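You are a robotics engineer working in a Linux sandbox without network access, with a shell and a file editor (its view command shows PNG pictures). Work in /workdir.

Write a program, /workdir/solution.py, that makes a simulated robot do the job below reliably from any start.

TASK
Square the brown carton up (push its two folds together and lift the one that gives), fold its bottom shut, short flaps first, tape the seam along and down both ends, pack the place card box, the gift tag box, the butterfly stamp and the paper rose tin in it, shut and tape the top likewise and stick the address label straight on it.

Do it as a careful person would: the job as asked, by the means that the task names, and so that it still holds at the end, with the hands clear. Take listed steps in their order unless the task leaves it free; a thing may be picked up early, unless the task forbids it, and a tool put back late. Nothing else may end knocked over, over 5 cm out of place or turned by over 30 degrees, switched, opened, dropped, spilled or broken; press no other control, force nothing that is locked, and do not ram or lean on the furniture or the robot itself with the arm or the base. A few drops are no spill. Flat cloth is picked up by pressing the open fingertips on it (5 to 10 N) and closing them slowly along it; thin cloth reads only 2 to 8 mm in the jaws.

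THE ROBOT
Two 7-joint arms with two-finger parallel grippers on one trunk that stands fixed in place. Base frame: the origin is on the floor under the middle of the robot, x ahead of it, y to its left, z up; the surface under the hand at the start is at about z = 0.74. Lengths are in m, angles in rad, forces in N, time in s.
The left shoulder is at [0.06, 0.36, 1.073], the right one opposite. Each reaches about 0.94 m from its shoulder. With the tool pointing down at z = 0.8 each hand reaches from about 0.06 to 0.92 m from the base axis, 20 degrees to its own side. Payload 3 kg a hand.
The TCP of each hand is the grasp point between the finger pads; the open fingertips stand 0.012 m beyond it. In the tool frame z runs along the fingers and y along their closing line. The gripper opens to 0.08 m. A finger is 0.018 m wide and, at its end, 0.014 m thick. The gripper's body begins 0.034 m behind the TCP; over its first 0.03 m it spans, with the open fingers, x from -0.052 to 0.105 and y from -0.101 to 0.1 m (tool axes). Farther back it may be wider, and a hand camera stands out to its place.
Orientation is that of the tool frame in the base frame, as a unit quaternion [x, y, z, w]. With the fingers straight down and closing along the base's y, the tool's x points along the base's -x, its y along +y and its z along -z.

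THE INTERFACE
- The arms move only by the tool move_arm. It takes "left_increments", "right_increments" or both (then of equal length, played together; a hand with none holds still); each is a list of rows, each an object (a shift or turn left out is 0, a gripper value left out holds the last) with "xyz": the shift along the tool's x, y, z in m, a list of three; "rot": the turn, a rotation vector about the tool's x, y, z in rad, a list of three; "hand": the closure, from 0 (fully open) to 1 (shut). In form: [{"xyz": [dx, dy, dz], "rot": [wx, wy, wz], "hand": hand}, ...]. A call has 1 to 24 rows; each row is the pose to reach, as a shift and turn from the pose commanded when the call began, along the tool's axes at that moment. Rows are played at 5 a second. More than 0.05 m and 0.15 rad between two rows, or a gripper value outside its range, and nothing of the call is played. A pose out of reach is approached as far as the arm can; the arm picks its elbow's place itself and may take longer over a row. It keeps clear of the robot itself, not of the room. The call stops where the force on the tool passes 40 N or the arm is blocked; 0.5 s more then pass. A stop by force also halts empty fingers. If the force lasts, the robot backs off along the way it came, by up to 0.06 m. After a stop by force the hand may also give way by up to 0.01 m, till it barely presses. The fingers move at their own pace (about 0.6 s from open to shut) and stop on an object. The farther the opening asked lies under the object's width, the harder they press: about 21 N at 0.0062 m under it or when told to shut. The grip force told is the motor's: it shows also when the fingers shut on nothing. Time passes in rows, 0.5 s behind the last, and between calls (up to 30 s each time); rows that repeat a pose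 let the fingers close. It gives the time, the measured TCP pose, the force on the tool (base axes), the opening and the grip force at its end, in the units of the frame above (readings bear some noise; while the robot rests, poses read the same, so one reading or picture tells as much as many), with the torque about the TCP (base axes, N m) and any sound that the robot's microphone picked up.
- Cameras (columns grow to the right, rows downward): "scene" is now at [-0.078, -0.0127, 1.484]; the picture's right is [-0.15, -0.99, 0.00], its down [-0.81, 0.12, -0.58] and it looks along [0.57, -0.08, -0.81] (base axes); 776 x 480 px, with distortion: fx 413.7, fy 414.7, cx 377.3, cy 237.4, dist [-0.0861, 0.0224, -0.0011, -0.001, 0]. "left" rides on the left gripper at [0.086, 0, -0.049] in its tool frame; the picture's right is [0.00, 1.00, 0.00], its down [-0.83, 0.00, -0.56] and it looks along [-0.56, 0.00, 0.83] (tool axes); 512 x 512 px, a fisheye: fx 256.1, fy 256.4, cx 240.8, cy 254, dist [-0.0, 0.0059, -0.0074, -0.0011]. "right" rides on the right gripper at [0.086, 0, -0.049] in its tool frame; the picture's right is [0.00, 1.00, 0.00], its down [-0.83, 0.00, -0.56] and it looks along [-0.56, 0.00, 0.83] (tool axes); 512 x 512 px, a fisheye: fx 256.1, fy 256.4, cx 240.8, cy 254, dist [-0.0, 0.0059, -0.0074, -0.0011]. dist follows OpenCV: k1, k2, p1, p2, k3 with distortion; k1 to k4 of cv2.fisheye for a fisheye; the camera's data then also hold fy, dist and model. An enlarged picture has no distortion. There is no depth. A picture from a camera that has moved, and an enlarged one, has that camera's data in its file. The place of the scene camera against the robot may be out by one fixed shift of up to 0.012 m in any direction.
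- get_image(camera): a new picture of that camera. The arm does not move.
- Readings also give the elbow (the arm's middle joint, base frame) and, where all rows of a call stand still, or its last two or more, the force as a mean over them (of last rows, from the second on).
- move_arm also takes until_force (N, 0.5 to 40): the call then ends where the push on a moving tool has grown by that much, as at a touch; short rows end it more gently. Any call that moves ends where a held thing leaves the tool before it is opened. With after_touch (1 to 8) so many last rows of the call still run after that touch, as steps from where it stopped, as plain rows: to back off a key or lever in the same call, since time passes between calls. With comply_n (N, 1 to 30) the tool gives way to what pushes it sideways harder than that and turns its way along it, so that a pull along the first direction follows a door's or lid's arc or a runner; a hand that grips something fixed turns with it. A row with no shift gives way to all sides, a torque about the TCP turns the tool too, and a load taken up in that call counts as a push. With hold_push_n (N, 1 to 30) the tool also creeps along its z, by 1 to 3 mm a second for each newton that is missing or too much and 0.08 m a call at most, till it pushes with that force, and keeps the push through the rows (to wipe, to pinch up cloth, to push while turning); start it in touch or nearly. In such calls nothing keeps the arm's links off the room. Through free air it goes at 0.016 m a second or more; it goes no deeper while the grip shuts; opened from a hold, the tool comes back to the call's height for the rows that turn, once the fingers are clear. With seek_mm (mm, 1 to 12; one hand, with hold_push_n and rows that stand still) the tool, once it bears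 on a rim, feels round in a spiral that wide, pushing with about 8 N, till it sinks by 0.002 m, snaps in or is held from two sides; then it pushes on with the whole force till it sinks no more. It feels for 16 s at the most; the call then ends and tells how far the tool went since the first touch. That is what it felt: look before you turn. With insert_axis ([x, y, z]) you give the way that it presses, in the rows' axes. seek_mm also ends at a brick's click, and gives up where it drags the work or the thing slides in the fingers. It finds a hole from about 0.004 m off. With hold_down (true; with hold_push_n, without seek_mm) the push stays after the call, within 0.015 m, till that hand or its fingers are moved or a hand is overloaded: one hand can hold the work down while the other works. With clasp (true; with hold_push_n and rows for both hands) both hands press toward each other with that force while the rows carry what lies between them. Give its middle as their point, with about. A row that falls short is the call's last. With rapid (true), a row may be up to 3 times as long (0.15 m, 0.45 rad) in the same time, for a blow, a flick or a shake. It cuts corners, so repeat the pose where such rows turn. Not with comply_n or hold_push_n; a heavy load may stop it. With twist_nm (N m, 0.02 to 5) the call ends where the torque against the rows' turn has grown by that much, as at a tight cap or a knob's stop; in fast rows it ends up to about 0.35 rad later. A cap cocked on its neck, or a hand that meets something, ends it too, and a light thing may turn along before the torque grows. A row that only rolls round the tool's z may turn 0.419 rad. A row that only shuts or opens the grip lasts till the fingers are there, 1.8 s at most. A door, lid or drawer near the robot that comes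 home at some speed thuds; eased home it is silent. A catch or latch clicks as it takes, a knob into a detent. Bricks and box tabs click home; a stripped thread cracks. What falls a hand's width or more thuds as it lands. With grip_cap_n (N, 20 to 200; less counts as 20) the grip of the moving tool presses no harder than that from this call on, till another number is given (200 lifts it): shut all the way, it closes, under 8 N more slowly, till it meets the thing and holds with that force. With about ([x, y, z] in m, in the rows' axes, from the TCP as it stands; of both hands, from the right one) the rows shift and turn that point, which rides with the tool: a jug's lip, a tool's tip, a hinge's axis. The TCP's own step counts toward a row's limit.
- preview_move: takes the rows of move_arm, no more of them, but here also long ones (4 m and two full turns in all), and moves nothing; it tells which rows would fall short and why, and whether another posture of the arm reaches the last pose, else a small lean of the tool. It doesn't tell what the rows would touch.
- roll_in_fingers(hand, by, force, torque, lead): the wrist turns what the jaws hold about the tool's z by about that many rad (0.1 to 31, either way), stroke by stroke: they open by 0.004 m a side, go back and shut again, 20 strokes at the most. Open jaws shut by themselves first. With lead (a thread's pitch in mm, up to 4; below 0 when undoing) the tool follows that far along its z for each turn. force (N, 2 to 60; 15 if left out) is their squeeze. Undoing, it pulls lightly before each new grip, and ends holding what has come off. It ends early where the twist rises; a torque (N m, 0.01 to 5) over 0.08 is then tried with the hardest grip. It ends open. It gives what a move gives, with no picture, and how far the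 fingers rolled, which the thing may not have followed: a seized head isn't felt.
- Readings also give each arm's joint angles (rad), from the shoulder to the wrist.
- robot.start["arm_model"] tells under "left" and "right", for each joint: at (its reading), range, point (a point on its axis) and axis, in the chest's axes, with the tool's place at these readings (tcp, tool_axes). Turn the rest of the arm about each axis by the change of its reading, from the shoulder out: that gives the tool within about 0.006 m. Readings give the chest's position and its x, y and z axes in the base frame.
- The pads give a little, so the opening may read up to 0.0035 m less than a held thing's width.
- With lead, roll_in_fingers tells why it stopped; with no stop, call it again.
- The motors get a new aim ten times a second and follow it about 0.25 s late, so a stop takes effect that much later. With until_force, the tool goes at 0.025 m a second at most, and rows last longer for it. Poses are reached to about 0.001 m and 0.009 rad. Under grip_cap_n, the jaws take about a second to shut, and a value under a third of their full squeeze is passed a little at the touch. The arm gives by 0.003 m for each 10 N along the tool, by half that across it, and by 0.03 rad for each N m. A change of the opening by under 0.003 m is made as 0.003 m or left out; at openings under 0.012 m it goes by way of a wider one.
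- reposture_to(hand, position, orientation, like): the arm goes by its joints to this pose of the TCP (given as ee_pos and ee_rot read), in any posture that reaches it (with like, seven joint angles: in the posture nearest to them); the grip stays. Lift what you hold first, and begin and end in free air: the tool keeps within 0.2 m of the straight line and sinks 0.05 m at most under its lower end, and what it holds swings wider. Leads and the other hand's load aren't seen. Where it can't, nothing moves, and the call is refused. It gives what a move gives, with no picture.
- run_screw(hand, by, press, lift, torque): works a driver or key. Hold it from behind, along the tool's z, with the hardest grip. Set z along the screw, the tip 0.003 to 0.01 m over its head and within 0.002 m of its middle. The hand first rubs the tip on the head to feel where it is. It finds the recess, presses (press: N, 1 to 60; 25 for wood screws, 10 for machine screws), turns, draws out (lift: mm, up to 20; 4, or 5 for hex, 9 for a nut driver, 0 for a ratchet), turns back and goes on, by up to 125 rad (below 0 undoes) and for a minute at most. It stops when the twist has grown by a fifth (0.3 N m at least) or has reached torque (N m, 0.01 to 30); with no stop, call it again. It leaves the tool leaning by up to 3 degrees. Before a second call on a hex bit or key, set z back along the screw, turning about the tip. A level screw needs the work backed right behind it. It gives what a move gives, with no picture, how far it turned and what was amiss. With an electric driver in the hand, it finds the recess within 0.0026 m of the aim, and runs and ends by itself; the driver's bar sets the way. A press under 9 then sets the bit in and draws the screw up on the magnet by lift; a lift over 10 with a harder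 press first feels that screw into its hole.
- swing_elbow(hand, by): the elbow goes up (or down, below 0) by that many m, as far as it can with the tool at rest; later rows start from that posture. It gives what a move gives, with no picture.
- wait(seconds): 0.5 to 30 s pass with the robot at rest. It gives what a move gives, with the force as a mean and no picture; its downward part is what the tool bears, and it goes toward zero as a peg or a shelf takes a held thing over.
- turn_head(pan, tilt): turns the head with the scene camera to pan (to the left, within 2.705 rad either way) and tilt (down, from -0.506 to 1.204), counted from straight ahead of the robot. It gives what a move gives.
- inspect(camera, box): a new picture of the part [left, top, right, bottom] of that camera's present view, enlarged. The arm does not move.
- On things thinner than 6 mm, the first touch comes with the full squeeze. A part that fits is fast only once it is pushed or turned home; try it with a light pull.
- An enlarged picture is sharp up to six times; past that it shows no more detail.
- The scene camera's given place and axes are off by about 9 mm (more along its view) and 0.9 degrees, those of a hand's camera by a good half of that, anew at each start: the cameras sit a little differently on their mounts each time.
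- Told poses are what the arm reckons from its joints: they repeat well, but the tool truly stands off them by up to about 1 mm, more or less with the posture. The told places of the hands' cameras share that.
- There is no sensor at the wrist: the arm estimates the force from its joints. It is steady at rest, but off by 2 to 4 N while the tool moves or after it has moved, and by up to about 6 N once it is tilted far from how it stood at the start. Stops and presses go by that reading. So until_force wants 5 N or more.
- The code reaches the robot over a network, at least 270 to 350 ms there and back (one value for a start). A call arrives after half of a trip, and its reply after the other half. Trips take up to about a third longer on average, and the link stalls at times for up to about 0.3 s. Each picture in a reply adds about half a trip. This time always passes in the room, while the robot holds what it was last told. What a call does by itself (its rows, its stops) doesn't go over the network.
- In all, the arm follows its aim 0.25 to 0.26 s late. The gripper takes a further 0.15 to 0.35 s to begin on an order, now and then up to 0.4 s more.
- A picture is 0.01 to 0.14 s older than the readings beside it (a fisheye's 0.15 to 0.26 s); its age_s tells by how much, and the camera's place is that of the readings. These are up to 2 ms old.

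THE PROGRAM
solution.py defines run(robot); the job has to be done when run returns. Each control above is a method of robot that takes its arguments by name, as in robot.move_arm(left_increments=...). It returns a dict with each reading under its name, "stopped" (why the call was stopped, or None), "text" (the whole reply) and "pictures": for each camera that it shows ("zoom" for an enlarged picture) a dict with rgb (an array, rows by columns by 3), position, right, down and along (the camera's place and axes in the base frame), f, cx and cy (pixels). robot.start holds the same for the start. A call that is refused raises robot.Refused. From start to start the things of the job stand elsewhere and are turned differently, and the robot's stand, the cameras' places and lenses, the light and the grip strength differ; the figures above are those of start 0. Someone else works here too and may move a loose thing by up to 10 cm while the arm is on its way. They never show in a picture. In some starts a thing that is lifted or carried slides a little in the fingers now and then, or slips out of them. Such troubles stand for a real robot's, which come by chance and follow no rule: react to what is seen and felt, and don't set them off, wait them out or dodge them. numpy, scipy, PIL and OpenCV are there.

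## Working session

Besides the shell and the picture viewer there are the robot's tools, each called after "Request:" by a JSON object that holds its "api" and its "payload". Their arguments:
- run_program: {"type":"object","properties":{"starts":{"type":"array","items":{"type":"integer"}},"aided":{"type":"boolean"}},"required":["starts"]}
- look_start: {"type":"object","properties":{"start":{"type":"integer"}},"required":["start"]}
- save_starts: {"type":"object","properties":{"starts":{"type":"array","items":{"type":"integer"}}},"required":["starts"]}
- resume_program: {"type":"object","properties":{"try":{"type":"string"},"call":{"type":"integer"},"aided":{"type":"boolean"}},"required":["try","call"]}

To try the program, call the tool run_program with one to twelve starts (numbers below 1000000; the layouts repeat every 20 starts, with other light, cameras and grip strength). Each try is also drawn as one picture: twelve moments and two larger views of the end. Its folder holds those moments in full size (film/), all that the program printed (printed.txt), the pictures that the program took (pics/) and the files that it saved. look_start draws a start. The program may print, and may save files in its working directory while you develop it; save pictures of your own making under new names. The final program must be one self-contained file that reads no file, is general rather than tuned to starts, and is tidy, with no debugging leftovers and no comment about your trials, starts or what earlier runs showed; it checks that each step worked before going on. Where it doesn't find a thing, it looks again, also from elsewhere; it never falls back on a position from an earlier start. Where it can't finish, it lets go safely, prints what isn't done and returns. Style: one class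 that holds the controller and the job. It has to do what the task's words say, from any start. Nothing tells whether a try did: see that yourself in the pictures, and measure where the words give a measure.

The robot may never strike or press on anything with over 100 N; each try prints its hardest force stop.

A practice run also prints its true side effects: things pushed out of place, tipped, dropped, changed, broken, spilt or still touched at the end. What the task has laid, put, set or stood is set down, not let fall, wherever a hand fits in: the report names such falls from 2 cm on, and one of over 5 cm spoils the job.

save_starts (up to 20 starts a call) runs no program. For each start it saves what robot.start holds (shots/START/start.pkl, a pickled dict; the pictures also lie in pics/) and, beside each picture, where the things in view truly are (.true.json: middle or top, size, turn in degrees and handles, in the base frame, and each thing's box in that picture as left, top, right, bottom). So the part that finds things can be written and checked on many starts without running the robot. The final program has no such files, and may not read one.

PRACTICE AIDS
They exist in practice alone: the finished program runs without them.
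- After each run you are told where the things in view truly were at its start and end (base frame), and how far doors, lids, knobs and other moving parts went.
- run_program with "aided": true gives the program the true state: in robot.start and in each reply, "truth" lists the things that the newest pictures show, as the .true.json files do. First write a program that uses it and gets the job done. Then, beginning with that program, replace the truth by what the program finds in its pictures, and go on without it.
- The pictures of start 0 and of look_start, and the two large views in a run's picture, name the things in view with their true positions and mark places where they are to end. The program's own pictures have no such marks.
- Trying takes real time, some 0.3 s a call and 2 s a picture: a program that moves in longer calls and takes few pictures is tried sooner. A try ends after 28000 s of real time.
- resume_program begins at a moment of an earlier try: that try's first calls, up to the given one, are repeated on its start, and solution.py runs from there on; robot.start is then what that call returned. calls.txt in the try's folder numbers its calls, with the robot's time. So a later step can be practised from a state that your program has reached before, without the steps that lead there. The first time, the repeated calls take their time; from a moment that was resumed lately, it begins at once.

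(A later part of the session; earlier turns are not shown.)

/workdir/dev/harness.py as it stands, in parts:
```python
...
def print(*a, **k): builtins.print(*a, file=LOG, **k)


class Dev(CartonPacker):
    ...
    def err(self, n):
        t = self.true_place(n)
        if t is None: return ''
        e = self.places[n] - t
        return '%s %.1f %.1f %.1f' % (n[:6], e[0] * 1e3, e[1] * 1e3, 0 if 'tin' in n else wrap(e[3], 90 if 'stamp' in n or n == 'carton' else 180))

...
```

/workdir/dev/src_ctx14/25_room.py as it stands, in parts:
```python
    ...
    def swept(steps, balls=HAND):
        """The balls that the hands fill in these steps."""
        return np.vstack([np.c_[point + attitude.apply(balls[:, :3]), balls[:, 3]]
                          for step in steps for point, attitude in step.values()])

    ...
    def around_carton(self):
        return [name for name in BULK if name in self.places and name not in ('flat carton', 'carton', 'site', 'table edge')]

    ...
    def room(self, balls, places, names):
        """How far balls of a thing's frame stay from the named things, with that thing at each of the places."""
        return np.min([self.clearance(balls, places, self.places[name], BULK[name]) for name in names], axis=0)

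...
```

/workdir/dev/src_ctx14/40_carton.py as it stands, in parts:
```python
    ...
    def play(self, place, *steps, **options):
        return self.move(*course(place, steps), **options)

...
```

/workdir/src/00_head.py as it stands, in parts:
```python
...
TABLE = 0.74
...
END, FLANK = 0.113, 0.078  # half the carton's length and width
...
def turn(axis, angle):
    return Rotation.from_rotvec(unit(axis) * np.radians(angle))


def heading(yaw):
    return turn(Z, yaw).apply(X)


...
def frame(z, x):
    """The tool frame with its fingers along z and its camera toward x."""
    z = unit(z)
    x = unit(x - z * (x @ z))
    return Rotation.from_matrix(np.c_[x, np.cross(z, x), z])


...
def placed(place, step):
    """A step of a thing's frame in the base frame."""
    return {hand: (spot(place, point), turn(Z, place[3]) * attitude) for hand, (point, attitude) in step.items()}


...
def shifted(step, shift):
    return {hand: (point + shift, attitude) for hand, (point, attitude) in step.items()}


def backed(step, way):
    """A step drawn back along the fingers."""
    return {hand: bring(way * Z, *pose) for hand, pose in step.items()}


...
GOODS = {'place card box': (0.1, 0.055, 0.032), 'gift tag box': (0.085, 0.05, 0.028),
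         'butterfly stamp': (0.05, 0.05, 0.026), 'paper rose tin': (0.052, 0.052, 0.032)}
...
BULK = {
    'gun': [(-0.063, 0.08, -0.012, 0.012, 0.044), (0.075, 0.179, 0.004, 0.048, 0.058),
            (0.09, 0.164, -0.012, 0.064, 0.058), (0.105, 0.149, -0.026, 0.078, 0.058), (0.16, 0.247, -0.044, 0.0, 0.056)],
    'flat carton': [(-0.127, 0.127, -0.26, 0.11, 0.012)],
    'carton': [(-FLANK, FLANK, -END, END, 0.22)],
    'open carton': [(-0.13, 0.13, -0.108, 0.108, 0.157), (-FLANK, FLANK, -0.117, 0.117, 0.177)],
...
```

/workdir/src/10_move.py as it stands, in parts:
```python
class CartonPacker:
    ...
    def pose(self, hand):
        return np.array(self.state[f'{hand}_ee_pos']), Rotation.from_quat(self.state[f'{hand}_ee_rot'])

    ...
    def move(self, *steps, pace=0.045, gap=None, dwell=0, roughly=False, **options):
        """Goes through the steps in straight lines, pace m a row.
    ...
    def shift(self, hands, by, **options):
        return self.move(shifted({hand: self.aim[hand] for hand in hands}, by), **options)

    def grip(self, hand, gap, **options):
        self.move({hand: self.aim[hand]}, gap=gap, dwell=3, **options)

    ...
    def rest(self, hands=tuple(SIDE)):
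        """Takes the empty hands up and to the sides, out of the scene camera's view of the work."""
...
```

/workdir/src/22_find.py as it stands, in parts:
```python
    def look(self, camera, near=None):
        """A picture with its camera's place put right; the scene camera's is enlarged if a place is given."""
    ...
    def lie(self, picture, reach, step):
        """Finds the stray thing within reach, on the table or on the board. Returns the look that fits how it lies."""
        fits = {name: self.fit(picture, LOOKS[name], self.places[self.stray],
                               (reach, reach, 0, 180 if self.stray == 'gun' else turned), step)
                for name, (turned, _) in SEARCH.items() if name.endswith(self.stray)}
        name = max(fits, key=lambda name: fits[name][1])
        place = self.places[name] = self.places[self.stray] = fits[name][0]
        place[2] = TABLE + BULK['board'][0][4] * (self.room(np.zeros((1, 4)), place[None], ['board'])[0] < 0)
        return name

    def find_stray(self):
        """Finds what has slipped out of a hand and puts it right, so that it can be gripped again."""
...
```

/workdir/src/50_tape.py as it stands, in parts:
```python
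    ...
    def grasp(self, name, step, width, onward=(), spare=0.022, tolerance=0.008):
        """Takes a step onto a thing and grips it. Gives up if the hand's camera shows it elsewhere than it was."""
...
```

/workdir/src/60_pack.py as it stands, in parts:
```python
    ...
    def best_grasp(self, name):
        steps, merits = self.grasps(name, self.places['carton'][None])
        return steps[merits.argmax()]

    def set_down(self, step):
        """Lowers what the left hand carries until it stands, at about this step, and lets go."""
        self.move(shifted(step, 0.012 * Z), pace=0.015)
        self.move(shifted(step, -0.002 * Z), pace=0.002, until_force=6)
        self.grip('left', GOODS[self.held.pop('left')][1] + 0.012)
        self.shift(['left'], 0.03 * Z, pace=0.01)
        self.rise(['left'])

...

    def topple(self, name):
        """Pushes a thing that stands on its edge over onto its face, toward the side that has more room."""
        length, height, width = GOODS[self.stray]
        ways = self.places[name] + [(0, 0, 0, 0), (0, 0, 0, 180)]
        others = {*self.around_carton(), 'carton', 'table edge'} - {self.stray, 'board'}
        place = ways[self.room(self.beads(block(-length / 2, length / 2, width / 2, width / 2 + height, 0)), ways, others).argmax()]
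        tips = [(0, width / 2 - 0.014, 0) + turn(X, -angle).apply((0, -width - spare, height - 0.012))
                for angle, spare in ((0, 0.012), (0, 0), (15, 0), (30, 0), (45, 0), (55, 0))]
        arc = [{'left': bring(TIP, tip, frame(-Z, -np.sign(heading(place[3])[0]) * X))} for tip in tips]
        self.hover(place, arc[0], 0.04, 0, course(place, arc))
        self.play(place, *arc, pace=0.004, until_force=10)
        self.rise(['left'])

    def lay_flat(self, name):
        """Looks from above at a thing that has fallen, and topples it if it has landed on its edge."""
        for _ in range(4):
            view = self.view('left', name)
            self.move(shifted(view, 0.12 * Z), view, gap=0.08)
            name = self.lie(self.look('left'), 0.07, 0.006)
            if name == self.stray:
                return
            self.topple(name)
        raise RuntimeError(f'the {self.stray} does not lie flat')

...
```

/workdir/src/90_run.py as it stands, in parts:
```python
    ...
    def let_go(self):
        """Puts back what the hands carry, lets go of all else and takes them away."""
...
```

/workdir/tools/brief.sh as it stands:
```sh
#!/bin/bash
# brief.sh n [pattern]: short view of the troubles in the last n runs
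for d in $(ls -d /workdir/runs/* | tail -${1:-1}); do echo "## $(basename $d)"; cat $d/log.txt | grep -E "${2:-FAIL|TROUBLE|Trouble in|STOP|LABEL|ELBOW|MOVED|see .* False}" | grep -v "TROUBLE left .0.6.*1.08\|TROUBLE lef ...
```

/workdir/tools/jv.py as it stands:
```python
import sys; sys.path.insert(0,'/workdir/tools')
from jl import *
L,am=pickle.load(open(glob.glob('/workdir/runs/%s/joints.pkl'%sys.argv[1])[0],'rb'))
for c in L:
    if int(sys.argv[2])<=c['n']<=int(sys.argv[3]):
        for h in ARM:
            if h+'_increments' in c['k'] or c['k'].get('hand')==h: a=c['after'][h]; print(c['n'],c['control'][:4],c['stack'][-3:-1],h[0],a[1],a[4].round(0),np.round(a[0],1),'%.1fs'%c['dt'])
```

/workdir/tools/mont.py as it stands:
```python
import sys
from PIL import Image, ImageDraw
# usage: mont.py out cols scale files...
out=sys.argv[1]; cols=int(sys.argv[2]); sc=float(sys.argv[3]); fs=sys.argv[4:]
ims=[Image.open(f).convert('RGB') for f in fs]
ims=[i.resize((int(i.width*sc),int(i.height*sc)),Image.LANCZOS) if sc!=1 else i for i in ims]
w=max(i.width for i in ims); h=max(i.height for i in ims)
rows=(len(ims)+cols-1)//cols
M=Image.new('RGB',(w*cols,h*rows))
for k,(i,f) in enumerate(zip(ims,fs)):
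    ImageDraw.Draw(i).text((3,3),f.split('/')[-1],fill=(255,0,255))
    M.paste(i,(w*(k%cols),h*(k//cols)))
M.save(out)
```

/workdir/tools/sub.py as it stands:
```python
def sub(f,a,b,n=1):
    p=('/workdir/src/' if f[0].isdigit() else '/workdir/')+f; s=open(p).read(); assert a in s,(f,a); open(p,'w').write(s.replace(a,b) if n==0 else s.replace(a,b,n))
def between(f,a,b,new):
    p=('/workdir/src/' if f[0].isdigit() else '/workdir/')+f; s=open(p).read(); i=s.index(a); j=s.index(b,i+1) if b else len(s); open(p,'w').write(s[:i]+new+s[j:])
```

```bash
cd /workdir; cat $(ls -d runs/* | tail -1)/log.txt | cut -c1-220
```

```text
  #335 see paper rose tin True score 0.44 moved [-9.1 -3.1  0. ] err paper  8.2 7.1 0.0
  #340 topple:1434 l[ 2.4 -0.2 -0.5] 0.000  
  #341 topple:1434 l[0.7 1.2 2.8] 0.000  
  #342 topple:1435 l[ 3.  -0.1 -0.7] 0.000  
  #347 topple:1434 l[ 3.4 -0.2  0. ] 0.000  
  #348 topple:1434 l[1.9 0.3 1.3] 0.000  
  #349 topple:1435 l[ 4.3 -0.2 -2.2] 0.000  
  #354 topple:1434 l[ 1.4 -1.  -0.1] 0.000  
  #355 topple:1434 l[1.5 0.2 0.8] 0.000  
  #356 topple:1435 l[ 1.2 -0.4 -0.9] 0.000  
  #361 topple:1434 l[ 1.6 -2.2 -1.4] 0.000  
  #362 topple:1434 l[ 2.2 -0.6  1.3] 0.000  
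  #363 topple:1435 l[ 1.5  1.6 -0.7] 0.000  
TROUBLE at call 363 t 798 ['find_stray:655', 'lay_flat:1446']
TROUBLE left [0.749 0.449 1.05 ] [ 1.5  1.6 -0.7] [-0.9   0.78  1.11  1.42 -0.7   1.37  0.08]
TROUBLE right [ 0.6  -0.4   1.08] [-0.8 -0.3  1. ] [-1.59  0.56  1.7   2.05 -0.59  1.24  0.35]
Trouble: the paper rose tin does not lie flat.
  #371 see paper rose tin True score 0.84 moved [6.6 3.1 0. ] err paper  -2.9 0.8 0.0
  #376 see paper rose tin True score 0.83 moved [-1.6 -0.6  0. ] err paper  -3.3 -1.0 0.0
  #379 see paper rose tin True score 0.50 moved [-0.3  3.4  0. ] err paper  -3.6 2.4 0.0
  #381 INHAND paper rose tin [-7.  0. 11.] tilt 180 gap 0.0490 pack
  #383 INHAND paper rose tin [-9.  0. 21.] tilt 180 gap 0.0473 approach
  #384 see carton True score 0.51 moved [-2.5 -5.6  1.2] err carton -2.5 -3.1 1.2
{'name': 'paper rose tin', 'centre': [0.583, 0.04, 0.82], 'size': [0.052, 0.052, 0.032], 'yaw': -24.0, 'tilt': 180, 'foot_top_z': [0.804, 0.836]}
```

```bash
cd /workdir; cat > /tmp/e.py <<'E'
exec(open('/workdir/tools/sub.py').read())
between('60_pack.py',"    def topple(self, name):","    def lay_flat",'''    def topple(self, name):
        """Grips a thing that stands on its edge, leans it past its balance to the side with more room, and lets go."""
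        def leant(angle):
            pivot, spin = np.sign(angle) * width / 2 * Y, turn(X, -angle)
            return {'left': (pivot + spin.apply((height - 0.003) * Z - pivot) + 0.003 * Z, spin * attitude)}

        (_, height, width), place = GOODS[self.stray], self.places[name]
        attitude = frame(-Z, -np.copysign(1, heading(place[3])[0]) * X)
        others = {*self.around_carton(), 'carton'} - {self.stray, 'board'}
        angle = max((-42, 42), key=lambda angle: self.room(self.swept([leant(angle)]), place[None], others)[0])
        if self.grasp(name, leant(0), width, [placed(place, leant(angle))], tolerance=0.02):
            self.play(self.places[name], *(leant(share * angle) for share in (0.25, 0.5, 0.75, 1)), pace=0.004)
            self.grip('left', width + 0.025)
            self.move(backed({'left': self.aim['left']}, 0.05), pace=0.01)
        self.rest(['left'])

''')
sub('60_pack.py',"self.move(shifted(step, 0.012 * Z), pace=0.015)","self.move(shifted(step, 0.025 * Z), pace=0.015)")
E
python3 /tmp/e.py; cat > dev/x33.py <<'E'

def EXTRA(s):
    """tip goods on purpose, then recover"""
    s.places['carton'] = s.places.pop('flat carton') + (0, -0.08, 0, 0); s.shapes = []
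    rng = np.random.default_rng(int(abs(s.places['gun'][0]) * 1e6))
    for rep in range(2):
      for n in GOODS:
        L, W, H = GOODS[n]
        try:
            if not any(s.grasp(n, s.best_grasp(n), W, spare=sp) for sp in (0.016, 0.01, 0.005)): print('NOGRIP', n); return
            s.shift(['left'], 0.04 * Z, pace=0.01); p, R = s.aim['left']
            h = rng.uniform(0.05, 0.2); q = R * turn(X, rng.choice([-1, 1]) * (rng.uniform(25, 50) if rep == 0 else rng.uniform(0, 15)))
            s.move({'left': (p + h * Z, R)}, {'left': (p + h * Z, q)}, roughly=True); s.grip('left', 0.08)
            s.stray, s.places[n] = n, np.append(s.pose('left')[0][:2], (TABLE, 0)); s.rest(); s.look('scene'); t = s.truth[n]
            print('DROP', n, 'h %.2f' % h, t['centre'], 'tilt', t['tilt'], 'yaw', t['yaw'])
            for k in range(2):
                try: s.find_stray(); break
                except RuntimeError as e: print('  ERR', e); s.let_go()
            s.rest(); s.look('scene'); t = s.truth[n]; print('  END', t['centre'], 'tilt', t['tilt'], s.err(n), 'z %.3f' % s.places[n][2])
            if s.stray: return
        except RuntimeError as e: print('  ERR2', e); return
E
python3 tools/build.py 0 1 -x dev/x33.py
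```

```text
(no output)
```

Request:
{"api": "run_program", "payload": {"starts": [140,142,145,148,153], "aided": true}}

```text
start 140: the program ran to its end; ended at 334 s after 202 calls; force stops 0; side effects: oc stamp was dropped, not set down; oc cards was dropped, not set down; oc tags was dropped, not set down; oc tin was dropped, not set down; place card box was let fall 19 cm into its place; gift tag box was let fall 10 cm into its place; picture: runs/095_start140/film.png
truly, at the start (base frame, m): brown carton middle [0.365, 0.015, 0.742], turned -88.0 degrees; place card box middle [0.489, 0.374, 0.762], turned -8.0 degrees; brown carton inside top [0.32, 0.013, 0.818], turned -88.0 degrees; gift tag box middle [0.582, 0.364, 0.76], turned -8.0 degrees; butterfly stamp middle [0.471, 0.243, 0.759], turned -3.0 degrees; paper rose tin middle [0.564, 0.23, 0.762], turned -8.0 degrees; address label middle [0.44, -0.511, 0.815], turned -108.0 degrees; carton leaflet middle [0.714, -0.139, 0.873], turned -89.0 degrees; order board middle [0.527, 0.306, 0.743], turned -8.0 degrees; brown carton back top flap middle [0.458, -0.132, 0.751], turned to 0.0 degrees (shut 90.0, open 0.0); red parcel tape gun middle [0.404, -0.316, 0.769], turned 3.0 degrees; brown carton left top flap middle [0.448, 0.052, 0.748], turned to 0.0 degrees (shut 90.0, open 0.0); brown carton back wall middle [0.369, -0.135, 0.751], turned to 178.0 degrees (shut 90.0, open 0.0); brown carton front top flap middle [0.453, 0.017, 0.742], turned to 0.0 degrees (shut 90.0, open 0.0); brown carton left wall middle [0.363, 0.05, 0.748], turned to 2.0 degrees (shut 90.0, open 0.0)
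truly, at the end (base frame, m): brown carton middle [0.365, 0.015, 0.742], turned -88.0 degrees; place card box middle [0.501, 0.378, 0.762], turned -35.0 degrees; brown carton inside top [0.32, 0.013, 0.818], turned -88.0 degrees; gift tag box middle [0.677, 0.331, 0.754], turned 163.0 degrees; butterfly stamp middle [0.518, 0.269, 0.759], turned -11.0 degrees; paper rose tin middle [0.564, 0.215, 0.762], turned -13.0 degrees; address label middle [0.44, -0.511, 0.815], turned -108.0 degrees; label feeder middle [0.464, -0.519, 0.777], turned -108.0 degrees; order board middle [0.527, 0.306, 0.743], turned -8.0 degrees; red parcel tape gun middle [0.404, -0.316, 0.769], turned 3.0 degrees; carton leaflet middle [0.714, -0.139, 0.873], turned -89.0 degrees; brown carton right top flap middle [0.455, -0.168, 0.744], turned to -0.0 degrees (shut 90.0, open 0.0); brown carton back top flap middle [0.458, -0.132, 0.751], turned to 0.0 degrees (shut 90.0, open 0.0)
truly, parts that move: brown carton back top flap turns from 90 (shut) to 0 (open) degrees: 0 at the start, 0 to 0 on the way, 0 at the end; brown carton left top flap turns from 90 (shut) to 0 (open) degrees: 0 at the start, 0 to 0 on the way, 0 at the end; brown carton back wall turns from 90 (shut) to 0 (open) degrees: 178 at the start, 178 to 178 on the way, 178 at the end; brown carton front top flap turns from 90 (shut) to 0 (open) degrees: 0 at the start, 0 to 0 on the way, 0 at the end; brown carton left wall turns from 90 (shut) to 0 (open) degrees: 2 at the start, 2 to 2 on the way, 2 at the end; brown carton right top flap turns from 90 (shut) to 0 (open) degrees: -0 at the start, -0 to -0 on the way, -0 at the end; brown carton right wall turns from 90 (shut) to 0 (open) degrees: 2 at the start, 2 to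 2 on the way, 2 at the end; brown carton right bottom flap turns from 90 (shut) to 0 (open) degrees: -0 at the start, -0 to -0 on the way, -0 at the end

start 142: the program ran to its end; ended at 335 s after 204 calls; force stops 0; side effects: oc cards was dropped, not set down; oc stamp was dropped, not set down; place card box was let fall 11 cm into its place; butterfly stamp was let fall 10 cm into its place; picture: runs/095_start142/film.png
truly, at the start (base frame, m): brown carton middle [0.574, 0.091, 0.742], turned -74.0 degrees; place card box middle [0.564, 0.462, 0.762], turned -24.0 degrees; brown carton inside top [0.531, 0.079, 0.818], turned -74.0 degrees; gift tag box middle [0.651, 0.426, 0.76], turned -24.0 degrees; butterfly stamp middle [0.511, 0.341, 0.759], turned -19.0 degrees; paper rose tin middle [0.597, 0.303, 0.762], turned -24.0 degrees; address label middle [0.543, -0.468, 0.815], turned -89.0 degrees; brown carton back bottom flap middle [0.53, -0.078, 0.751], turned to 0.0 degrees (shut 90.0, open 0.0); brown carton back wall middle [0.616, -0.053, 0.751], turned to 178.0 degrees (shut 90.0, open 0.0); brown carton front bottom flap middle [0.489, 0.066, 0.742], turned to 0.0 degrees (shut 90.0, open 0.0); brown carton left bottom flap middle [0.483, 0.101, 0.748], turned to 0.0 degrees (shut 90.0, open 0.0); order board middle [0.582, 0.386, 0.743], turned -24.0 degrees; brown carton left wall middle [0.565, 0.125, 0.748], turned to 2.0 degrees (shut 90.0, open 0.0); brown carton back top flap middle [0.701, -0.029, 0.751], turned to 0.0 degrees (shut 90.0, open 0.0); red parcel tape gun middle [0.572, -0.292, 0.769], turned -2.0 degrees; brown carton front top flap middle [0.66, 0.115, 0.742], turned to 0.0 degrees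 (shut 90.0, open 0.0)
truly, at the end (base frame, m): brown carton middle [0.574, 0.091, 0.742], turned -74.0 degrees; place card box middle [0.559, 0.467, 0.762], turned -32.0 degrees; brown carton inside top [0.531, 0.079, 0.818], turned -74.0 degrees; gift tag box middle [0.661, 0.533, 0.757], turned -34.0 degrees; butterfly stamp middle [0.517, 0.35, 0.759], turned -29.0 degrees; paper rose tin middle [0.628, 0.371, 0.762], turned -17.0 degrees; address label middle [0.543, -0.468, 0.815], turned -89.0 degrees; label feeder middle [0.569, -0.468, 0.777], turned -89.0 degrees; red parcel tape gun middle [0.572, -0.292, 0.769], turned -2.0 degrees; order board middle [0.583, 0.388, 0.743], turned -24.0 degrees; brown carton left top flap middle [0.646, 0.148, 0.748], turned to 0.0 degrees (shut 90.0, open 0.0); brown carton left wall middle [0.565, 0.125, 0.748], turned to 2.0 degrees (shut 90.0, open 0.0); brown carton right bottom flap middle [0.544, -0.11, 0.744], turned to -0.0 degrees (shut 90.0, open 0.0); brown carton front top flap middle [0.66, 0.115, 0.742], turned to 0.0 degrees (shut 90.0, open 0.0)
truly, parts that move: brown carton back bottom flap turns from 90 (shut) to 0 (open) degrees: 0 at the start, 0 to 0 on the way, 0 at the end; brown carton back wall turns from 90 (shut) to 0 (open) degrees: 178 at the start, 178 to 178 on the way, 178 at the end; brown carton front bottom flap turns from 90 (shut) to 0 (open) degrees: 0 at the start, 0 to 0 on the way, 0 at the end; brown carton left bottom flap turns from 90 (shut) to 0 (open) degrees: 0 at the start, 0 to 0 on the way, 0 at the end; brown carton left wall turns from 90 (shut) to 0 (open) degrees: 2 at the start, 2 to 2 on the way, 2 at the end; brown carton back top flap turns from 90 (shut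) to 0 (open) degrees: 0 at the start, 0 to 0 on the way, 0 at the end; brown carton front top flap turns from 90 (shut) to 0 (open) degrees: 0 at the start, 0 to 0 on the way, 0 at the end; brown carton left top flap turns from 90 (shut) to 0 (open) degrees: 0 at the start, 0 to 0 on the way, 0 at the end

start 145: the program ran to its end; ended at 288 s after 182 calls; force stops 0; side effects: oc cards was dropped, not set down; oc tags was dropped, not set down; oc stamp was dropped, not set down; oc tin was dropped, not set down; place card box was let fall 22 cm into its place; gift tag box was let fall 19 cm into its place; picture: runs/095_start145/film.png
truly, at the start (base frame, m): place card box middle [0.544, 0.445, 0.762], turned -170.0 degrees; brown carton inside top [0.449, 0.227, 0.818], turned -97.0 degrees; gift tag box middle [0.452, 0.427, 0.76], turned -170.0 degrees; butterfly stamp middle [0.522, 0.576, 0.759], turned -165.0 degrees; paper rose tin middle [0.429, 0.56, 0.762], turned -170.0 degrees; address label middle [0.433, -0.347, 0.815], turned -128.0 degrees; brown carton back bottom flap middle [0.387, 0.083, 0.751], turned to 0.0 degrees (shut 90.0, open 0.0); brown carton back wall middle [0.476, 0.073, 0.751], turned to 178.0 degrees (shut 90.0, open 0.0); brown carton left bottom flap middle [0.413, 0.266, 0.748], turned to 0.0 degrees (shut 90.0, open 0.0); order board middle [0.488, 0.499, 0.743], turned -170.0 degrees; brown carton back top flap middle [0.564, 0.062, 0.751], turned to 0.0 degrees (shut 90.0, open 0.0); brown carton front bottom flap middle [0.405, 0.232, 0.742], turned to 0.0 degrees (shut 90.0, open 0.0); brown carton left wall middle [0.498, 0.256, 0.748], turned to 2.0 degrees (shut 90.0, open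 0.0); red parcel tape gun middle [0.504, -0.174, 0.769], turned 10.0 degrees; brown carton front top flap middle [0.582, 0.211, 0.742], turned to 0.0 degrees (shut 90.0, open 0.0); brown carton left top flap middle [0.582, 0.246, 0.748], turned to 0.0 degrees (shut 90.0, open 0.0)
truly, at the end (base frame, m): brown carton middle [0.494, 0.221, 0.742], turned -97.0 degrees; place card box middle [0.53, 0.469, 0.762], turned -141.0 degrees; brown carton inside top [0.449, 0.227, 0.818], turned -97.0 degrees; gift tag box middle [0.437, 0.423, 0.76], turned -146.0 degrees; butterfly stamp middle [0.516, 0.588, 0.759], turned 162.0 degrees; paper rose tin middle [0.431, 0.55, 0.762], turned -173.0 degrees; address label middle [0.433, -0.347, 0.815], turned -128.0 degrees; label feeder middle [0.454, -0.363, 0.777], turned -128.0 degrees; brown carton left top flap middle [0.582, 0.246, 0.748], turned to 0.0 degrees (shut 90.0, open 0.0); order board middle [0.488, 0.499, 0.743], turned -170.0 degrees; brown carton left wall middle [0.498, 0.256, 0.748], turned to 2.0 degrees (shut 90.0, open 0.0); brown carton front top flap middle [0.582, 0.211, 0.742], turned to 0.0 degrees (shut 90.0, open 0.0); red parcel tape gun middle [0.504, -0.174, 0.769], turned 10.0 degrees; carton leaflet middle [0.797, 0.157, 0.873], turned -86.0 degrees; brown carton left bottom flap middle [0.413, 0.266, 0.748], turned to 0.0 degrees (shut 90.0, open 0.0); brown carton front bottom flap middle [0.405, 0.232, 0.742], turned to 0.0 degrees (shut 90.0, open 0.0)
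truly, parts that move: brown carton back bottom flap turns from 90 (shut) to 0 (open) degrees: 0 at the start, 0 to 0 on the way, 0 at the end; brown carton back wall turns from 90 (shut) to 0 (open) degrees: 178 at the start, 178 to 178 on the way, 178 at the end; brown carton left bottom flap turns from 90 (shut) to 0 (open) degrees: 0 at the start, 0 to 0 on the way, 0 at the end; brown carton back top flap turns from 90 (shut) to 0 (open) degrees: 0 at the start, 0 to 0 on the way, 0 at the end; brown carton front bottom flap turns from 90 (shut) to 0 (open) degrees: 0 at the start, 0 to 0 on the way, 0 at the end; brown carton left wall turns from 90 (shut) to 0 (open) degrees: 2 at the start, 2 to 2 on the way, 2 at the end; brown carton front top flap turns from 90 (shut) to 0 (open) degrees: 0 at the start, 0 to 0 on the way, 0 at the end; brown carton left top flap turns from 90 (shut) to 0 (open) degrees: 0 at the start, 0 to 0 on the way, 0 at the end

start 148: the program ran to its end; ended at 336 s after 196 calls; force stops 0; side effects: oc cards was dropped, not set down; oc tags was dropped, not set down; oc stamp was dropped, not set down; oc tin was dropped, not set down; place card box was let fall 18 cm into its place; gift tag box was let fall 14 cm into its place; picture: runs/095_start148/film.png
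truly, at the start (base frame, m): place card box middle [0.566, 0.493, 0.762], turned -17.0 degrees; brown carton inside top [0.545, 0.115, 0.818], turned -121.0 degrees; gift tag box middle [0.657, 0.468, 0.76], turned -17.0 degrees; butterfly stamp middle [0.528, 0.366, 0.759], turned -12.0 degrees; paper rose tin middle [0.618, 0.339, 0.762], turned -17.0 degrees; address label middle [0.521, -0.468, 0.815], turned -83.0 degrees; brown carton back wall middle [0.506, -0.037, 0.751], turned to 178.0 degrees (shut 90.0, open 0.0); brown carton back bottom flap middle [0.43, 0.009, 0.751], turned to 0.0 degrees (shut 90.0, open 0.0); brown carton back top flap middle [0.583, -0.082, 0.751], turned to 0.0 degrees (shut 90.0, open 0.0); brown carton left wall middle [0.601, 0.122, 0.748], turned to 2.0 degrees (shut 90.0, open 0.0); brown carton front bottom flap middle [0.507, 0.138, 0.742], turned to 0.0 degrees (shut 90.0, open 0.0); brown carton front top flap middle [0.66, 0.046, 0.742], turned to 0.0 degrees (shut 90.0, open 0.0); brown carton left bottom flap middle [0.528, 0.166, 0.748], turned to 0.0 degrees (shut 90.0, open 0.0); brown carton left top flap middle [0.674, 0.079, 0.748], turned to 0.0 degrees (shut 90.0, open 0.0); order board middle [0.593, 0.42, 0.743], turned -17.0 degrees; red parcel tape gun middle [0.567, -0.263, 0.769], turned 7.0 degrees
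truly, at the end (base frame, m): brown carton middle [0.583, 0.092, 0.742], turned -121.0 degrees; place card box middle [0.575, 0.459, 0.762], turned 11.0 degrees; brown carton inside top [0.545, 0.115, 0.818], turned -121.0 degrees; gift tag box middle [0.655, 0.47, 0.76], turned 13.0 degrees; butterfly stamp middle [0.523, 0.354, 0.759], turned 21.0 degrees; paper rose tin middle [0.598, 0.336, 0.762], turned -56.0 degrees; address label middle [0.521, -0.468, 0.815], turned -83.0 degrees; label feeder middle [0.547, -0.465, 0.777], turned -83.0 degrees; order board middle [0.593, 0.42, 0.743], turned -17.0 degrees; red parcel tape gun middle [0.567, -0.263, 0.769], turned 7.0 degrees; brown carton left bottom flap middle [0.528, 0.166, 0.748], turned to 0.0 degrees (shut 90.0, open 0.0); brown carton left wall middle [0.601, 0.122, 0.748], turned to 2.0 degrees (shut 90.0, open 0.0); brown carton front bottom flap middle [0.507, 0.138, 0.742], turned to 0.0 degrees (shut 90.0, open 0.0); brown carton right top flap middle [0.561, -0.11, 0.744], turned to -0.0 degrees (shut 90.0, open 0.0)
truly, parts that move: brown carton back wall turns from 90 (shut) to 0 (open) degrees: 178 at the start, 178 to 178 on the way, 178 at the end; brown carton back bottom flap turns from 90 (shut) to 0 (open) degrees: 0 at the start, 0 to 0 on the way, 0 at the end; brown carton back top flap turns from 90 (shut) to 0 (open) degrees: 0 at the start, 0 to 0 on the way, 0 at the end; brown carton left wall turns from 90 (shut) to 0 (open) degrees: 2 at the start, 2 to 2 on the way, 2 at the end; brown carton front bottom flap turns from 90 (shut) to 0 (open) degrees: 0 at the start, 0 to 0 on the way, 0 at the end; brown carton front top flap turns from 90 (shut) to 0 (open) degrees: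 0 at the start, 0 to 0 on the way, 0 at the end; brown carton left bottom flap turns from 90 (shut) to 0 (open) degrees: 0 at the start, 0 to 0 on the way, 0 at the end; brown carton left top flap turns from 90 (shut) to 0 (open) degrees: 0 at the start, 0 to 0 on the way, 0 at the end

start 153: the program ran to its end; ended at 380 s after 222 calls; force stops 0; side effects: oc tags was dropped, not set down; oc cards was dropped, not set down; oc tin was dropped, not set down; oc stamp was dropped, not set down; place card box was let fall 21 cm into its place; gift tag box was let fall 20 cm into its place; picture: runs/095_start153/film.png
truly, at the start (base frame, m): brown carton middle [0.416, 0.106, 0.742], turned -80.0 degrees; place card box middle [0.405, 0.375, 0.762], turned 122.0 degrees; brown carton inside top [0.372, 0.098, 0.818], turned -80.0 degrees; gift tag box middle [0.353, 0.454, 0.76], turned 122.0 degrees; butterfly stamp middle [0.518, 0.445, 0.759], turned 127.0 degrees; paper rose tin middle [0.468, 0.525, 0.762], turned 122.0 degrees; address label middle [0.459, -0.399, 0.815], turned -115.0 degrees; carton leaflet middle [0.748, 0.004, 0.873], turned -98.0 degrees; order board middle [0.433, 0.448, 0.743], turned 122.0 degrees; brown carton back top flap middle [0.531, -0.026, 0.751], turned to 0.0 degrees (shut 90.0, open 0.0); brown carton front top flap middle [0.504, 0.122, 0.742], turned to 0.0 degrees (shut 90.0, open 0.0); brown carton left top flap middle [0.493, 0.156, 0.748], turned to 0.0 degrees (shut 90.0, open 0.0); brown carton back wall middle [0.443, -0.042, 0.751], turned to 178.0 degrees (shut 90.0, open 0.0); brown carton left wall middle [0.41, 0.14, 0.748], turned to 2.0 degrees (shut 90.0, open 0.0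); red parcel tape gun middle [0.443, -0.21, 0.769], turned -6.0 degrees; brown carton back bottom flap middle [0.356, -0.058, 0.751], turned to 0.0 degrees (shut 90.0, open 0.0)
truly, at the end (base frame, m): brown carton middle [0.416, 0.106, 0.742], turned -80.0 degrees; place card box middle [0.378, 0.368, 0.762], turned 125.0 degrees; brown carton inside top [0.372, 0.098, 0.818], turned -80.0 degrees; gift tag box middle [0.349, 0.461, 0.76], turned 134.0 degrees; butterfly stamp middle [0.508, 0.455, 0.759], turned 144.0 degrees; paper rose tin middle [0.518, 0.595, 0.759], turned -160.0 degrees; address label middle [0.459, -0.399, 0.815], turned -115.0 degrees; label feeder middle [0.483, -0.41, 0.777], turned -115.0 degrees; order board middle [0.433, 0.448, 0.743], turned 122.0 degrees; red parcel tape gun middle [0.443, -0.21, 0.769], turned -6.0 degrees; brown carton left top flap middle [0.493, 0.156, 0.748], turned to 0.0 degrees (shut 90.0, open 0.0); tea towel middle [0.695, -0.686, 0.756], its own corners [[0.67, -0.613, 0.741], [0.567, -0.709, 0.741], [0.812, -0.739, 0.744], [0.743, -0.571, 0.742]], 28% lying open; brown carton front top flap middle [0.504, 0.122, 0.742], turned to 0.0 degrees (shut 90.0, open 0.0)
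truly, parts that move: brown carton back top flap turns from 90 (shut) to 0 (open) degrees: 0 at the start, 0 to 0 on the way, 0 at the end; brown carton front top flap turns from 90 (shut) to 0 (open) degrees: 0 at the start, 0 to 0 on the way, 0 at the end; brown carton left top flap turns from 90 (shut) to 0 (open) degrees: 0 at the start, 0 to 0 on the way, 0 at the end; brown carton back wall turns from 90 (shut) to 0 (open) degrees: 178 at the start, 178 to 178 on the way, 178 at the end; brown carton left wall turns from 90 (shut) to 0 (open) degrees: 2 at the start, 2 to 2 on the way, 2 at the end; brown carton back bottom flap turns from 90 (shut) to 0 (open) degrees: 0 at the start, 0 to 0 on the way, 0 at the end; brown carton right bottom flap turns from 90 (shut) to 0 (open) degrees: -0 at the start, -0 to -0 on the way, -0 at the end; brown carton right top flap turns from 90 (shut) to 0 (open) degrees: -0 at the start, -0 to -0 on the way, -0 at the end
```

```bash
cd /workdir; tools/brief.sh 5 "DROP|END|ERR|NOGRIP|FAIL|STOP|False" 40
```

```text
## 095_start140
DROP place card box h 0.13 [0.499, 0.379, 0.762] tilt 0 yaw -40.0
 END [0.499, 0.379, 0.762] tilt 0 place 1.4 -1.4 -0.5 z 0.740
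DROP gift tag box h 0.08 [0.662, 0.337, 0.754] tilt 180 yaw 167.0
 END [0.662, 0.337, 0.754] tilt 180 gift t 0.6 -1.3 -1.2 z 0.740
 #63 STOP stopped in row 8 (left hand): the force on the tool changed by as much as was asked [grasp, play, move]
DROP butterfly stamp h 0.18 [0.517, 0.266, 0.759] tilt 0 yaw -7.0
 END [0.517, 0.266, 0.759] tilt 0 butter -0.1 -1.0 -1.1 z 0.740
DROP paper rose tin h 0.12 [0.573, 0.253, 0.771] tilt 85 yaw -15.0
 END [0.562, 0.214, 0.762] tilt 0 paper 2.6 -3.2 0.0 z 0.746
DROP place card box h 0.17 [0.501, 0.378, 0.762] tilt 0 yaw -35.0
 END [0.501, 0.378, 0.762] tilt 0 place 0.2 -1.2 0.2 z 0.740
DROP gift tag box h 0.07 [0.677, 0.331, 0.754] tilt 180 yaw 163.0
 END [0.677, 0.331, 0.754] tilt 180 gift t 1.3 -1.3 -1.3 z 0.740
DROP butterfly stamp h 0.16 [0.518, 0.269, 0.759] tilt 0 yaw -11.0
 END [0.518, 0.269, 0.759] tilt 0 butter 0.9 -1.4 -0.1 z 0.740
DROP paper rose tin h 0.11 [0.564, 0.215, 0.762] tilt 0 yaw -13.0
 END [0.564, 0.215, 0.762] tilt 0 paper 0.6 -1.8 0.0 z 0.740
## 095_start142
DROP place card box h 0.07 [0.562, 0.459, 0.762] tilt 0 yaw -39.0
 END [0.562, 0.459, 0.762] tilt 0 place 0.4 1.4 -0.4 z 0.740
DROP gift tag box h 0.07 [0.637, 0.432, 0.76] tilt 0 yaw -43.0
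 END [0.637, 0.432, 0.76] tilt 0 gift t 0.4 0.7 -0.4 z 0.740
DROP butterfly stamp h 0.07 [0.516, 0.348, 0.759] tilt 0 yaw -29.0
 END [0.516, 0.348, 0.759] tilt 0 butter 0.2 1.3 0.2 z 0.740
DROP paper rose tin h 0.12 [0.606, 0.334, 0.771] tilt 85 yaw -11.0
 ERR the paper rose tin does not lie flat
 ERR the paper rose tin does not lie flat
 END [0.628, 0.371, 0.762] tilt 180 paper -16.6 -36.6 0.0 z 0.740
## 095_start145
DROP place card box h 0.14 [0.53, 0.47, 0.762] tilt 0 yaw -141.0
 END [0.53, 0.47, 0.762] tilt 0 place -0.2 0.8 -0.3 z 0.740
DROP gift tag box h 0.12 [0.441, 0.426, 0.76] tilt 0 yaw -148.0
 END [0.441, 0.426, 0.76] tilt 0 gift t 3.4 -1.2 1.6 z 0.746
DROP butterfly stamp h 0.06 [0.516, 0.585, 0.759] tilt 0 yaw 167.0
 END [0.516, 0.585, 0.759] tilt 0 butter -0.0 -1.2 0.2 z 0.740
DROP paper rose tin h 0.17 [0.431, 0.547, 0.762] tilt 0 yaw -171.0
 END [0.431, 0.547, 0.762] tilt 0 paper 0.6 -0.1 0.0 z 0.740
DROP place card box h 0.18 [0.531, 0.472, 0.762] tilt 0 yaw -143.0
 END [0.531, 0.472, 0.762] tilt 0 place 0.7 0.1 0.3 z 0.740
DROP gift tag box h 0.17 [0.437, 0.423, 0.76] tilt 0 yaw -146.0
 END [0.437, 0.423, 0.76] tilt 0 gift t 3.2 -1.3 0.0 z 0.746
DROP butterfly stamp h 0.11 [0.516, 0.588, 0.759] tilt 0 yaw 162.0
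 END [0.516, 0.588, 0.759] tilt 0 butter 0.1 -0.3 -0.3 z 0.740
DROP paper rose tin h 0.09 [0.431, 0.55, 0.762] tilt 0 yaw -173.0
 END [0.431, 0.55, 0.762] tilt 0 paper 1.1 0.5 0.0 z 0.740
## 095_start148
DROP place card box h 0.16 [0.575, 0.459, 0.762] tilt 0 yaw 15.0
 END [0.575, 0.459, 0.762] tilt 0 place 0.4 -3.2 0.2 z 0.740
DROP gift tag box h 0.10 [0.656, 0.468, 0.76] tilt 0 yaw 9.0
 END [0.656, 0.468, 0.76] tilt 0 gift t 1.7 -2.6 0.5 z 0.740
DROP butterfly stamp h 0.12 [0.522, 0.36, 0.759] tilt 0 yaw 15.0
 END [0.522, 0.36, 0.759] tilt 0 butter 0.0 -3.0 -0.1 z 0.740
DROP paper rose tin h 0.12 [0.624, 0.375, 0.771] tilt 85 yaw -34.0
 END [0.6, 0.34, 0.762] tilt 0 paper 2.7 -5.1 0.0 z 0.746
DROP place card box h 0.14 [0.577, 0.459, 0.762] tilt 0 yaw 11.0
 END [0.577, 0.459, 0.762] tilt 0 place 0.3 -3.5 0.9 z 0.740
DROP gift tag box h 0.07 [0.655, 0.47, 0.76] tilt 0 yaw 13.0
 END [0.655, 0.47, 0.76] tilt 0 gift t 1.9 -3.0 -0.0 z 0.740
DROP butterfly stamp h 0.06 [0.523, 0.354, 0.759] tilt 0 yaw 21.0
 END [0.523, 0.354, 0.759] tilt 0 butter 0.7 -2.8 1.4 z 0.740
DROP paper rose tin h 0.08 [0.598, 0.336, 0.762] tilt 0 yaw -56.0
 END [0.598, 0.336, 0.762] tilt 0 paper 1.0 -3.1 0.0 z 0.740
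## 095_start153
DROP place card box h 0.17 [0.38, 0.367, 0.762] tilt 0 yaw 131.0
 END [0.38, 0.367, 0.762] tilt 0 place -1.5 0.7 0.6 z 0.740
DROP gift tag box h 0.18 [0.373, 0.438, 0.771] tilt 90 yaw -99.0
 END [0.349, 0.463, 0.76] tilt 0 gift t -0.8 -1.6 -0.2 z 0.740
DROP butterfly stamp h 0.15 [0.508, 0.456, 0.759] tilt 0 yaw 143.0
 END [0.508, 0.456, 0.759] tilt 0 butter -1.8 1.6 -0.3 z 0.740
DROP paper rose tin h 0.08 [0.513, 0.61, 0.759] tilt 172 yaw -171.0
 END [0.513, 0.61, 0.759] tilt 172 paper -1.4 0.7 0.0 z 0.740
DROP place card box h 0.17 [0.378, 0.368, 0.762] tilt 0 yaw 125.0
 END [0.378, 0.368, 0.762] tilt 0 place -1.5 1.6 0.6 z 0.740
DROP gift tag box h 0.17 [0.349, 0.461, 0.76] tilt 0 yaw 134.0
 END [0.349, 0.461, 0.76] tilt 0 gift t -0.4 0.1 0.5 z 0.740
DROP butterfly stamp h 0.19 [0.508, 0.455, 0.759] tilt 0 yaw 144.0
 END [0.508, 0.455, 0.759] tilt 0 butter -2.2 0.6 0.0 z 0.740
DROP paper rose tin h 0.15 [0.518, 0.595, 0.759] tilt 172 yaw -160.0
 END [0.518, 0.595, 0.759] tilt 172 paper -1.3 1.0 0.0 z 0.740
```

```bash
cd /workdir; python3 tools/mont.py /tmp/m.png 5 0.7 $(ls runs/095_start142/pics/*left.png | tail -23 | head -5); python3 tools/jv.py 095_start142 95 135 | grep -v rest | cut -c1-110 | head -30
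```

```text
96 move ['hover', 'rise'] l [0.642 0.343 1.05 ] [-0. -1. -2.] [-1.2  0.4  1.4  2.  -0.5  1.1  0.4] 2.0s
97 move ['grasp', 'hover'] l [0.599 0.334 0.882] [0. 0. 1.] [-1.   0.6  1.1  2.2 -0.7  0.8  0.4] 2.4s
99 move ['grasp', 'play'] l [0.599 0.333 0.832] [ 1. -1.  0.] [-0.9  0.7  0.9  2.2 -0.9  0.7  0.4] 1.7s
100 move ['grasp', 'play'] l [0.598 0.333 0.792] [ 1. -0.  1.] [-0.9  0.7  0.9  2.2 -1.   0.7  0.4] 2.4s
102 move ['grasp', 'grip'] l [0.598 0.333 0.793] [1. 0. 0.] [-0.9  0.7  0.9  2.2 -1.   0.7  0.4] 2.7s
103 move ['topple', 'play'] l [0.608 0.365 0.802] [ -8. -10.  26.] [-1.2  1.2  1.1  2.  -0.5  0.9 -0.1] 3.2s
104 move ['topple', 'grip'] l [0.609 0.367 0.804] [-5. -8. 32.] [-1.2  1.2  1.1  2.  -0.5  0.9 -0.1] 2.0s
105 move ['lay_flat', 'topple'] l [0.615 0.402 0.828] [ 0.  0. -1.] [-1.3  1.2  1.1  1.9 -0.4  1.  -0.2] 2.0s
108 move ['find_stray', 'lay_flat'] l [0.629 0.333 0.941] [1. 0. 0.] [-1.1  0.6  1.2  2.1 -0.7  0.9  0.5] 1.9s
110 move ['hover', 'rise'] l [0.628 0.334 1.05 ] [-0. -2. -2.] [-1.3  0.4  1.4  2.  -0.5  1.1  0.4] 2.0s
111 move ['grasp', 'hover'] l [0.603 0.335 0.888] [ 1. -1. -1.] [-1.1  0.6  1.1  2.2 -0.8  0.8  0.4] 2.4s
113 move ['grasp', 'play'] l [0.596 0.336 0.838] [-0.  0. -0.] [-1.   0.7  1.   2.2 -0.9  0.7  0.4] 1.7s
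114 move ['grasp', 'play'] l [0.596 0.336 0.798] [-0.  1. -0.] [-0.9  0.7  0.9  2.2 -1.   0.7  0.5] 2.4s
116 move ['grasp', 'grip'] l [0.596 0.336 0.798] [-0.  1. -0.] [-0.9  0.7  0.9  2.2 -1.   0.7  0.5] 2.7s
117 move ['topple', 'play'] l [0.605 0.369 0.805] [-5. -9. 22.] [-1.3  1.2  1.1  2.  -0.5  0.9 -0.1] 3.3s
118 move ['topple', 'grip'] l [0.606 0.371 0.805] [-2. -5. 21.] [-1.3  1.2  1.1  2.  -0.5  0.9 -0.1] 2.4s
119 move ['lay_flat', 'topple'] l [0.612 0.404 0.833] [ 1. -1. -1.] [-1.3  1.2  1.2  1.9 -0.5  1.  -0.2] 2.0s
122 move ['find_stray', 'lay_flat'] l [0.626 0.336 0.94 ] [ 0. -1.  1.] [-1.1  0.6  1.2  2.1 -0.7  0.9  0.5] 2
124 move ['hover', 'rise'] l [0.626 0.336 1.05 ] [-1.  0. -0.] [-1.3  0.5  1.5  2.  -0.5  1.1  0.4] 2.1s
125 move ['grasp', 'hover'] l [0.604 0.334 0.882] [-0. -0. -1.] [-1.1  0.7  1.1  2.2 -0.8  0.8  0.4] 2.2s
127 move ['grasp', 'play'] l [0.605 0.333 0.832] [0. 1. 1.] [-1.   0.7  1.   2.2 -0.9  0.8  0.4] 1.7s
128 move ['grasp', 'play'] l [0.605 0.333 0.792] [ 1.  1. -0.] [-0.9  0.8  0.9  2.1 -1.   0.7  0.4] 2.4s
130 move ['grasp', 'grip'] l [0.605 0.334 0.792] [ 1.  1. -0.] [-0.9  0.8  0.9  2.1 -1.   0.7  0.4] 2.7s
131 move ['topple', 'play'] l [0.617 0.364 0.802] [ -5. -11.  26.] [-1.2  1.2  1.1  1.9 -0.6  1.  -0.1] 3.2s
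132 move ['topple', 'grip'] l [0.617 0.366 0.802] [ -4. -10.  32.] [-1.2  1.2  1.1  1.9 -0.6  1.  -0.1] 2.0s
133 move ['lay_flat', 'topple'] l [0.625 0.401 0.828] [ 2. -2. -3.] [-1.3  1.2  1.2  1.8 -0.5  1.1 -0.2] 2.1s
```

View /tmp/m.png

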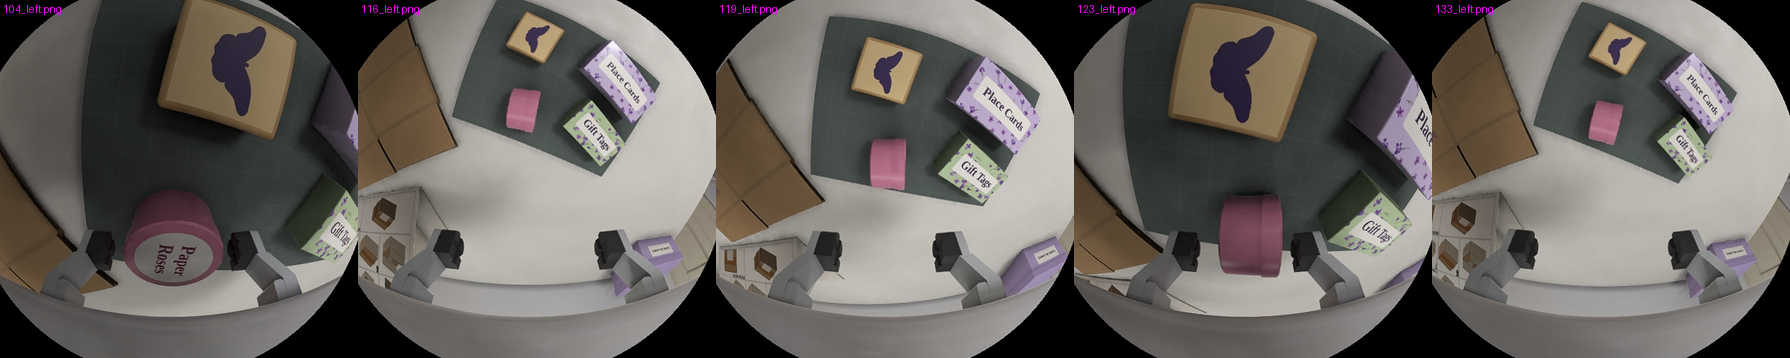

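```bash
cd /workdir; cat > /tmp/e.py <<'E'
exec(open('/workdir/tools/sub.py').read())
sub('22_find.py',"""        place = self.places[name] = self.places[self.stray] = fits[name][0]
        place[2] = TABLE + BULK['board'][0][4] * (self.room(np.zeros((1, 4)), place[None], ['board'])[0] < 0)
""","""        place = self.places[name] = self.places[self.stray] = fits[name][0]
        on_board = self.room(np.array([(0, 0, -0.01, 0)]), place[None], ['board'])[0] < 0
        place[2] = TABLE + BULK['board'][0][4] * on_board
""")
sub('60_pack.py',"for share in (0.25, 0.5, 0.75, 1)), pace=0.004)","for share in (0.25, 0.5, 0.75, 1)), pace=0.004, until_force=12)")
E
python3 /tmp/e.py; for r in 079_start24 079_start30 080_start31 080_start33 081_start42 083_start99 091_start100 092_start110 093_start124; do echo "$r $(grep -m1 -B4 'Trouble: the gun slipped' runs/$r/log.txt | grep -E 'STOP|TROUBLE right' | sed 's/(right hand).*//; s/\] .*/]/' | tr '\n' ' ') $(grep -B6 -m1 'Trouble: the gun slipped' runs/$r/log.txt | grep INHAND | tail -1 | cut -c1-90)"; done; python3 tools/jv.py 093_start132 95 130 | grep -A6 "grip" | grep -A5 "grasp.*grip" | tail -8
```

```text
079_start24   #447 STOP stopped in row 5  TROUBLE right [ 0.53  -0.273  0.928]    #447 INHAND gun [ -20.   54.  156. -104.   76.  120.] tilt 0 gap 0.0000 stroke
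079_start30   #111 STOP stopped in row 13  TROUBLE right [ 0.368 -0.075  1.103]    #110 INHAND gun [ 23. -16.  28. -54.   1. -25.] tilt 0 gap 0.0219 take_gun
080_start31   #112 STOP stopped in row 6  TROUBLE right [ 0.592 -0.327  0.813]    #112 INHAND gun [  1. -16.  54. -77.  -2.   1.] tilt 0 gap 0.0000 take_gun
080_start33   #478 STOP stopped in row 9  TROUBLE right [ 0.373 -0.191  1.015]    #462 INHAND gun [ 24. -18.  27. -54.  -1. -26.] tilt 0 gap 0.0220 take_gun
081_start42   #116 STOP stopped in row 7  TROUBLE right [ 0.505 -0.241  1.   ]    #115 INHAND gun [ 23. -17.  26. -55.   1. -26.] tilt 0 gap 0.0220 take_gun
083_start99   #209 STOP stopped in row 1  TROUBLE right [ 0.451 -0.254  0.824]    #209 INHAND gun [ -6.  -6.  62. -80.  27.  12.] tilt 0 gap 0.0000 stroke
091_start100   #399 STOP stopped in row 15  TROUBLE right [ 0.374 -0.251  1.058]    #398 INHAND gun [ 24. -17.  26. -54.   0. -25.] tilt 0 gap 0.0220 take_gun
092_start110   #109 STOP stopped in row 8  TROUBLE right [ 0.382 -0.092  0.997]    #108 INHAND gun [ 22. -17.  26. -55.   0. -26.] tilt 0 gap 0.0221 take_gun
093_start124   #109 STOP stopped in row 6  TROUBLE right [ 0.548 -0.303  0.817]    #109 INHAND gun [  0.  -6.  59. -75.  20.   7.] tilt 0 gap 0.0000 take_gun
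113 repo ['hover', 'prepare'] r [ 0.468 -0.143  1.083] [-1. -2. -0.] [-1.5  0.9  2.1  2.6 -1.4  1.1 -1.8] 4.9s
--
119 move ['grasp', 'grip'] r [ 0.427 -0.145  0.778] [-2. -0.  1.] [-0.8  0.9  1.1  2.6 -2.3  0.9 -1. ] 2.8s
120 move ['take_gun', 'shift'] r [ 0.427 -0.144  0.818] [-2.  0. -4.] [-0.9  0.8  1.3  2.7 -2.2  0.9 -1.1] 2.1s
121 move ['stroke', 'take_gun'] r [ 0.488 -0.09   1.149] [-1.  2. -1.] [-0.9  1.4  1.8  1.9 -0.2  1.5 -2.3] 3.7s
122 repo ['stroke', 'prepare'] r [ 0.487 -0.09   1.149] [-1.  3. -1.] [-1.   0.9  1.6  1.9  0.2  1.5 -2.6] 2.2s
123 move ['stroke', 'roll'] r [0.546 0.127 1.131] [ 0.  2. -1.] [-0.1  1.1  1.2  1.1  0.1  1.6 -2.2] 1.9s
124 move ['stroke', 'roll'] r [0.546 0.126 1.11 ] [-1. -1.  2.] [-0.1  1.1  1.2  1.1  0.1  1.6 -2.3] 1.6s
```

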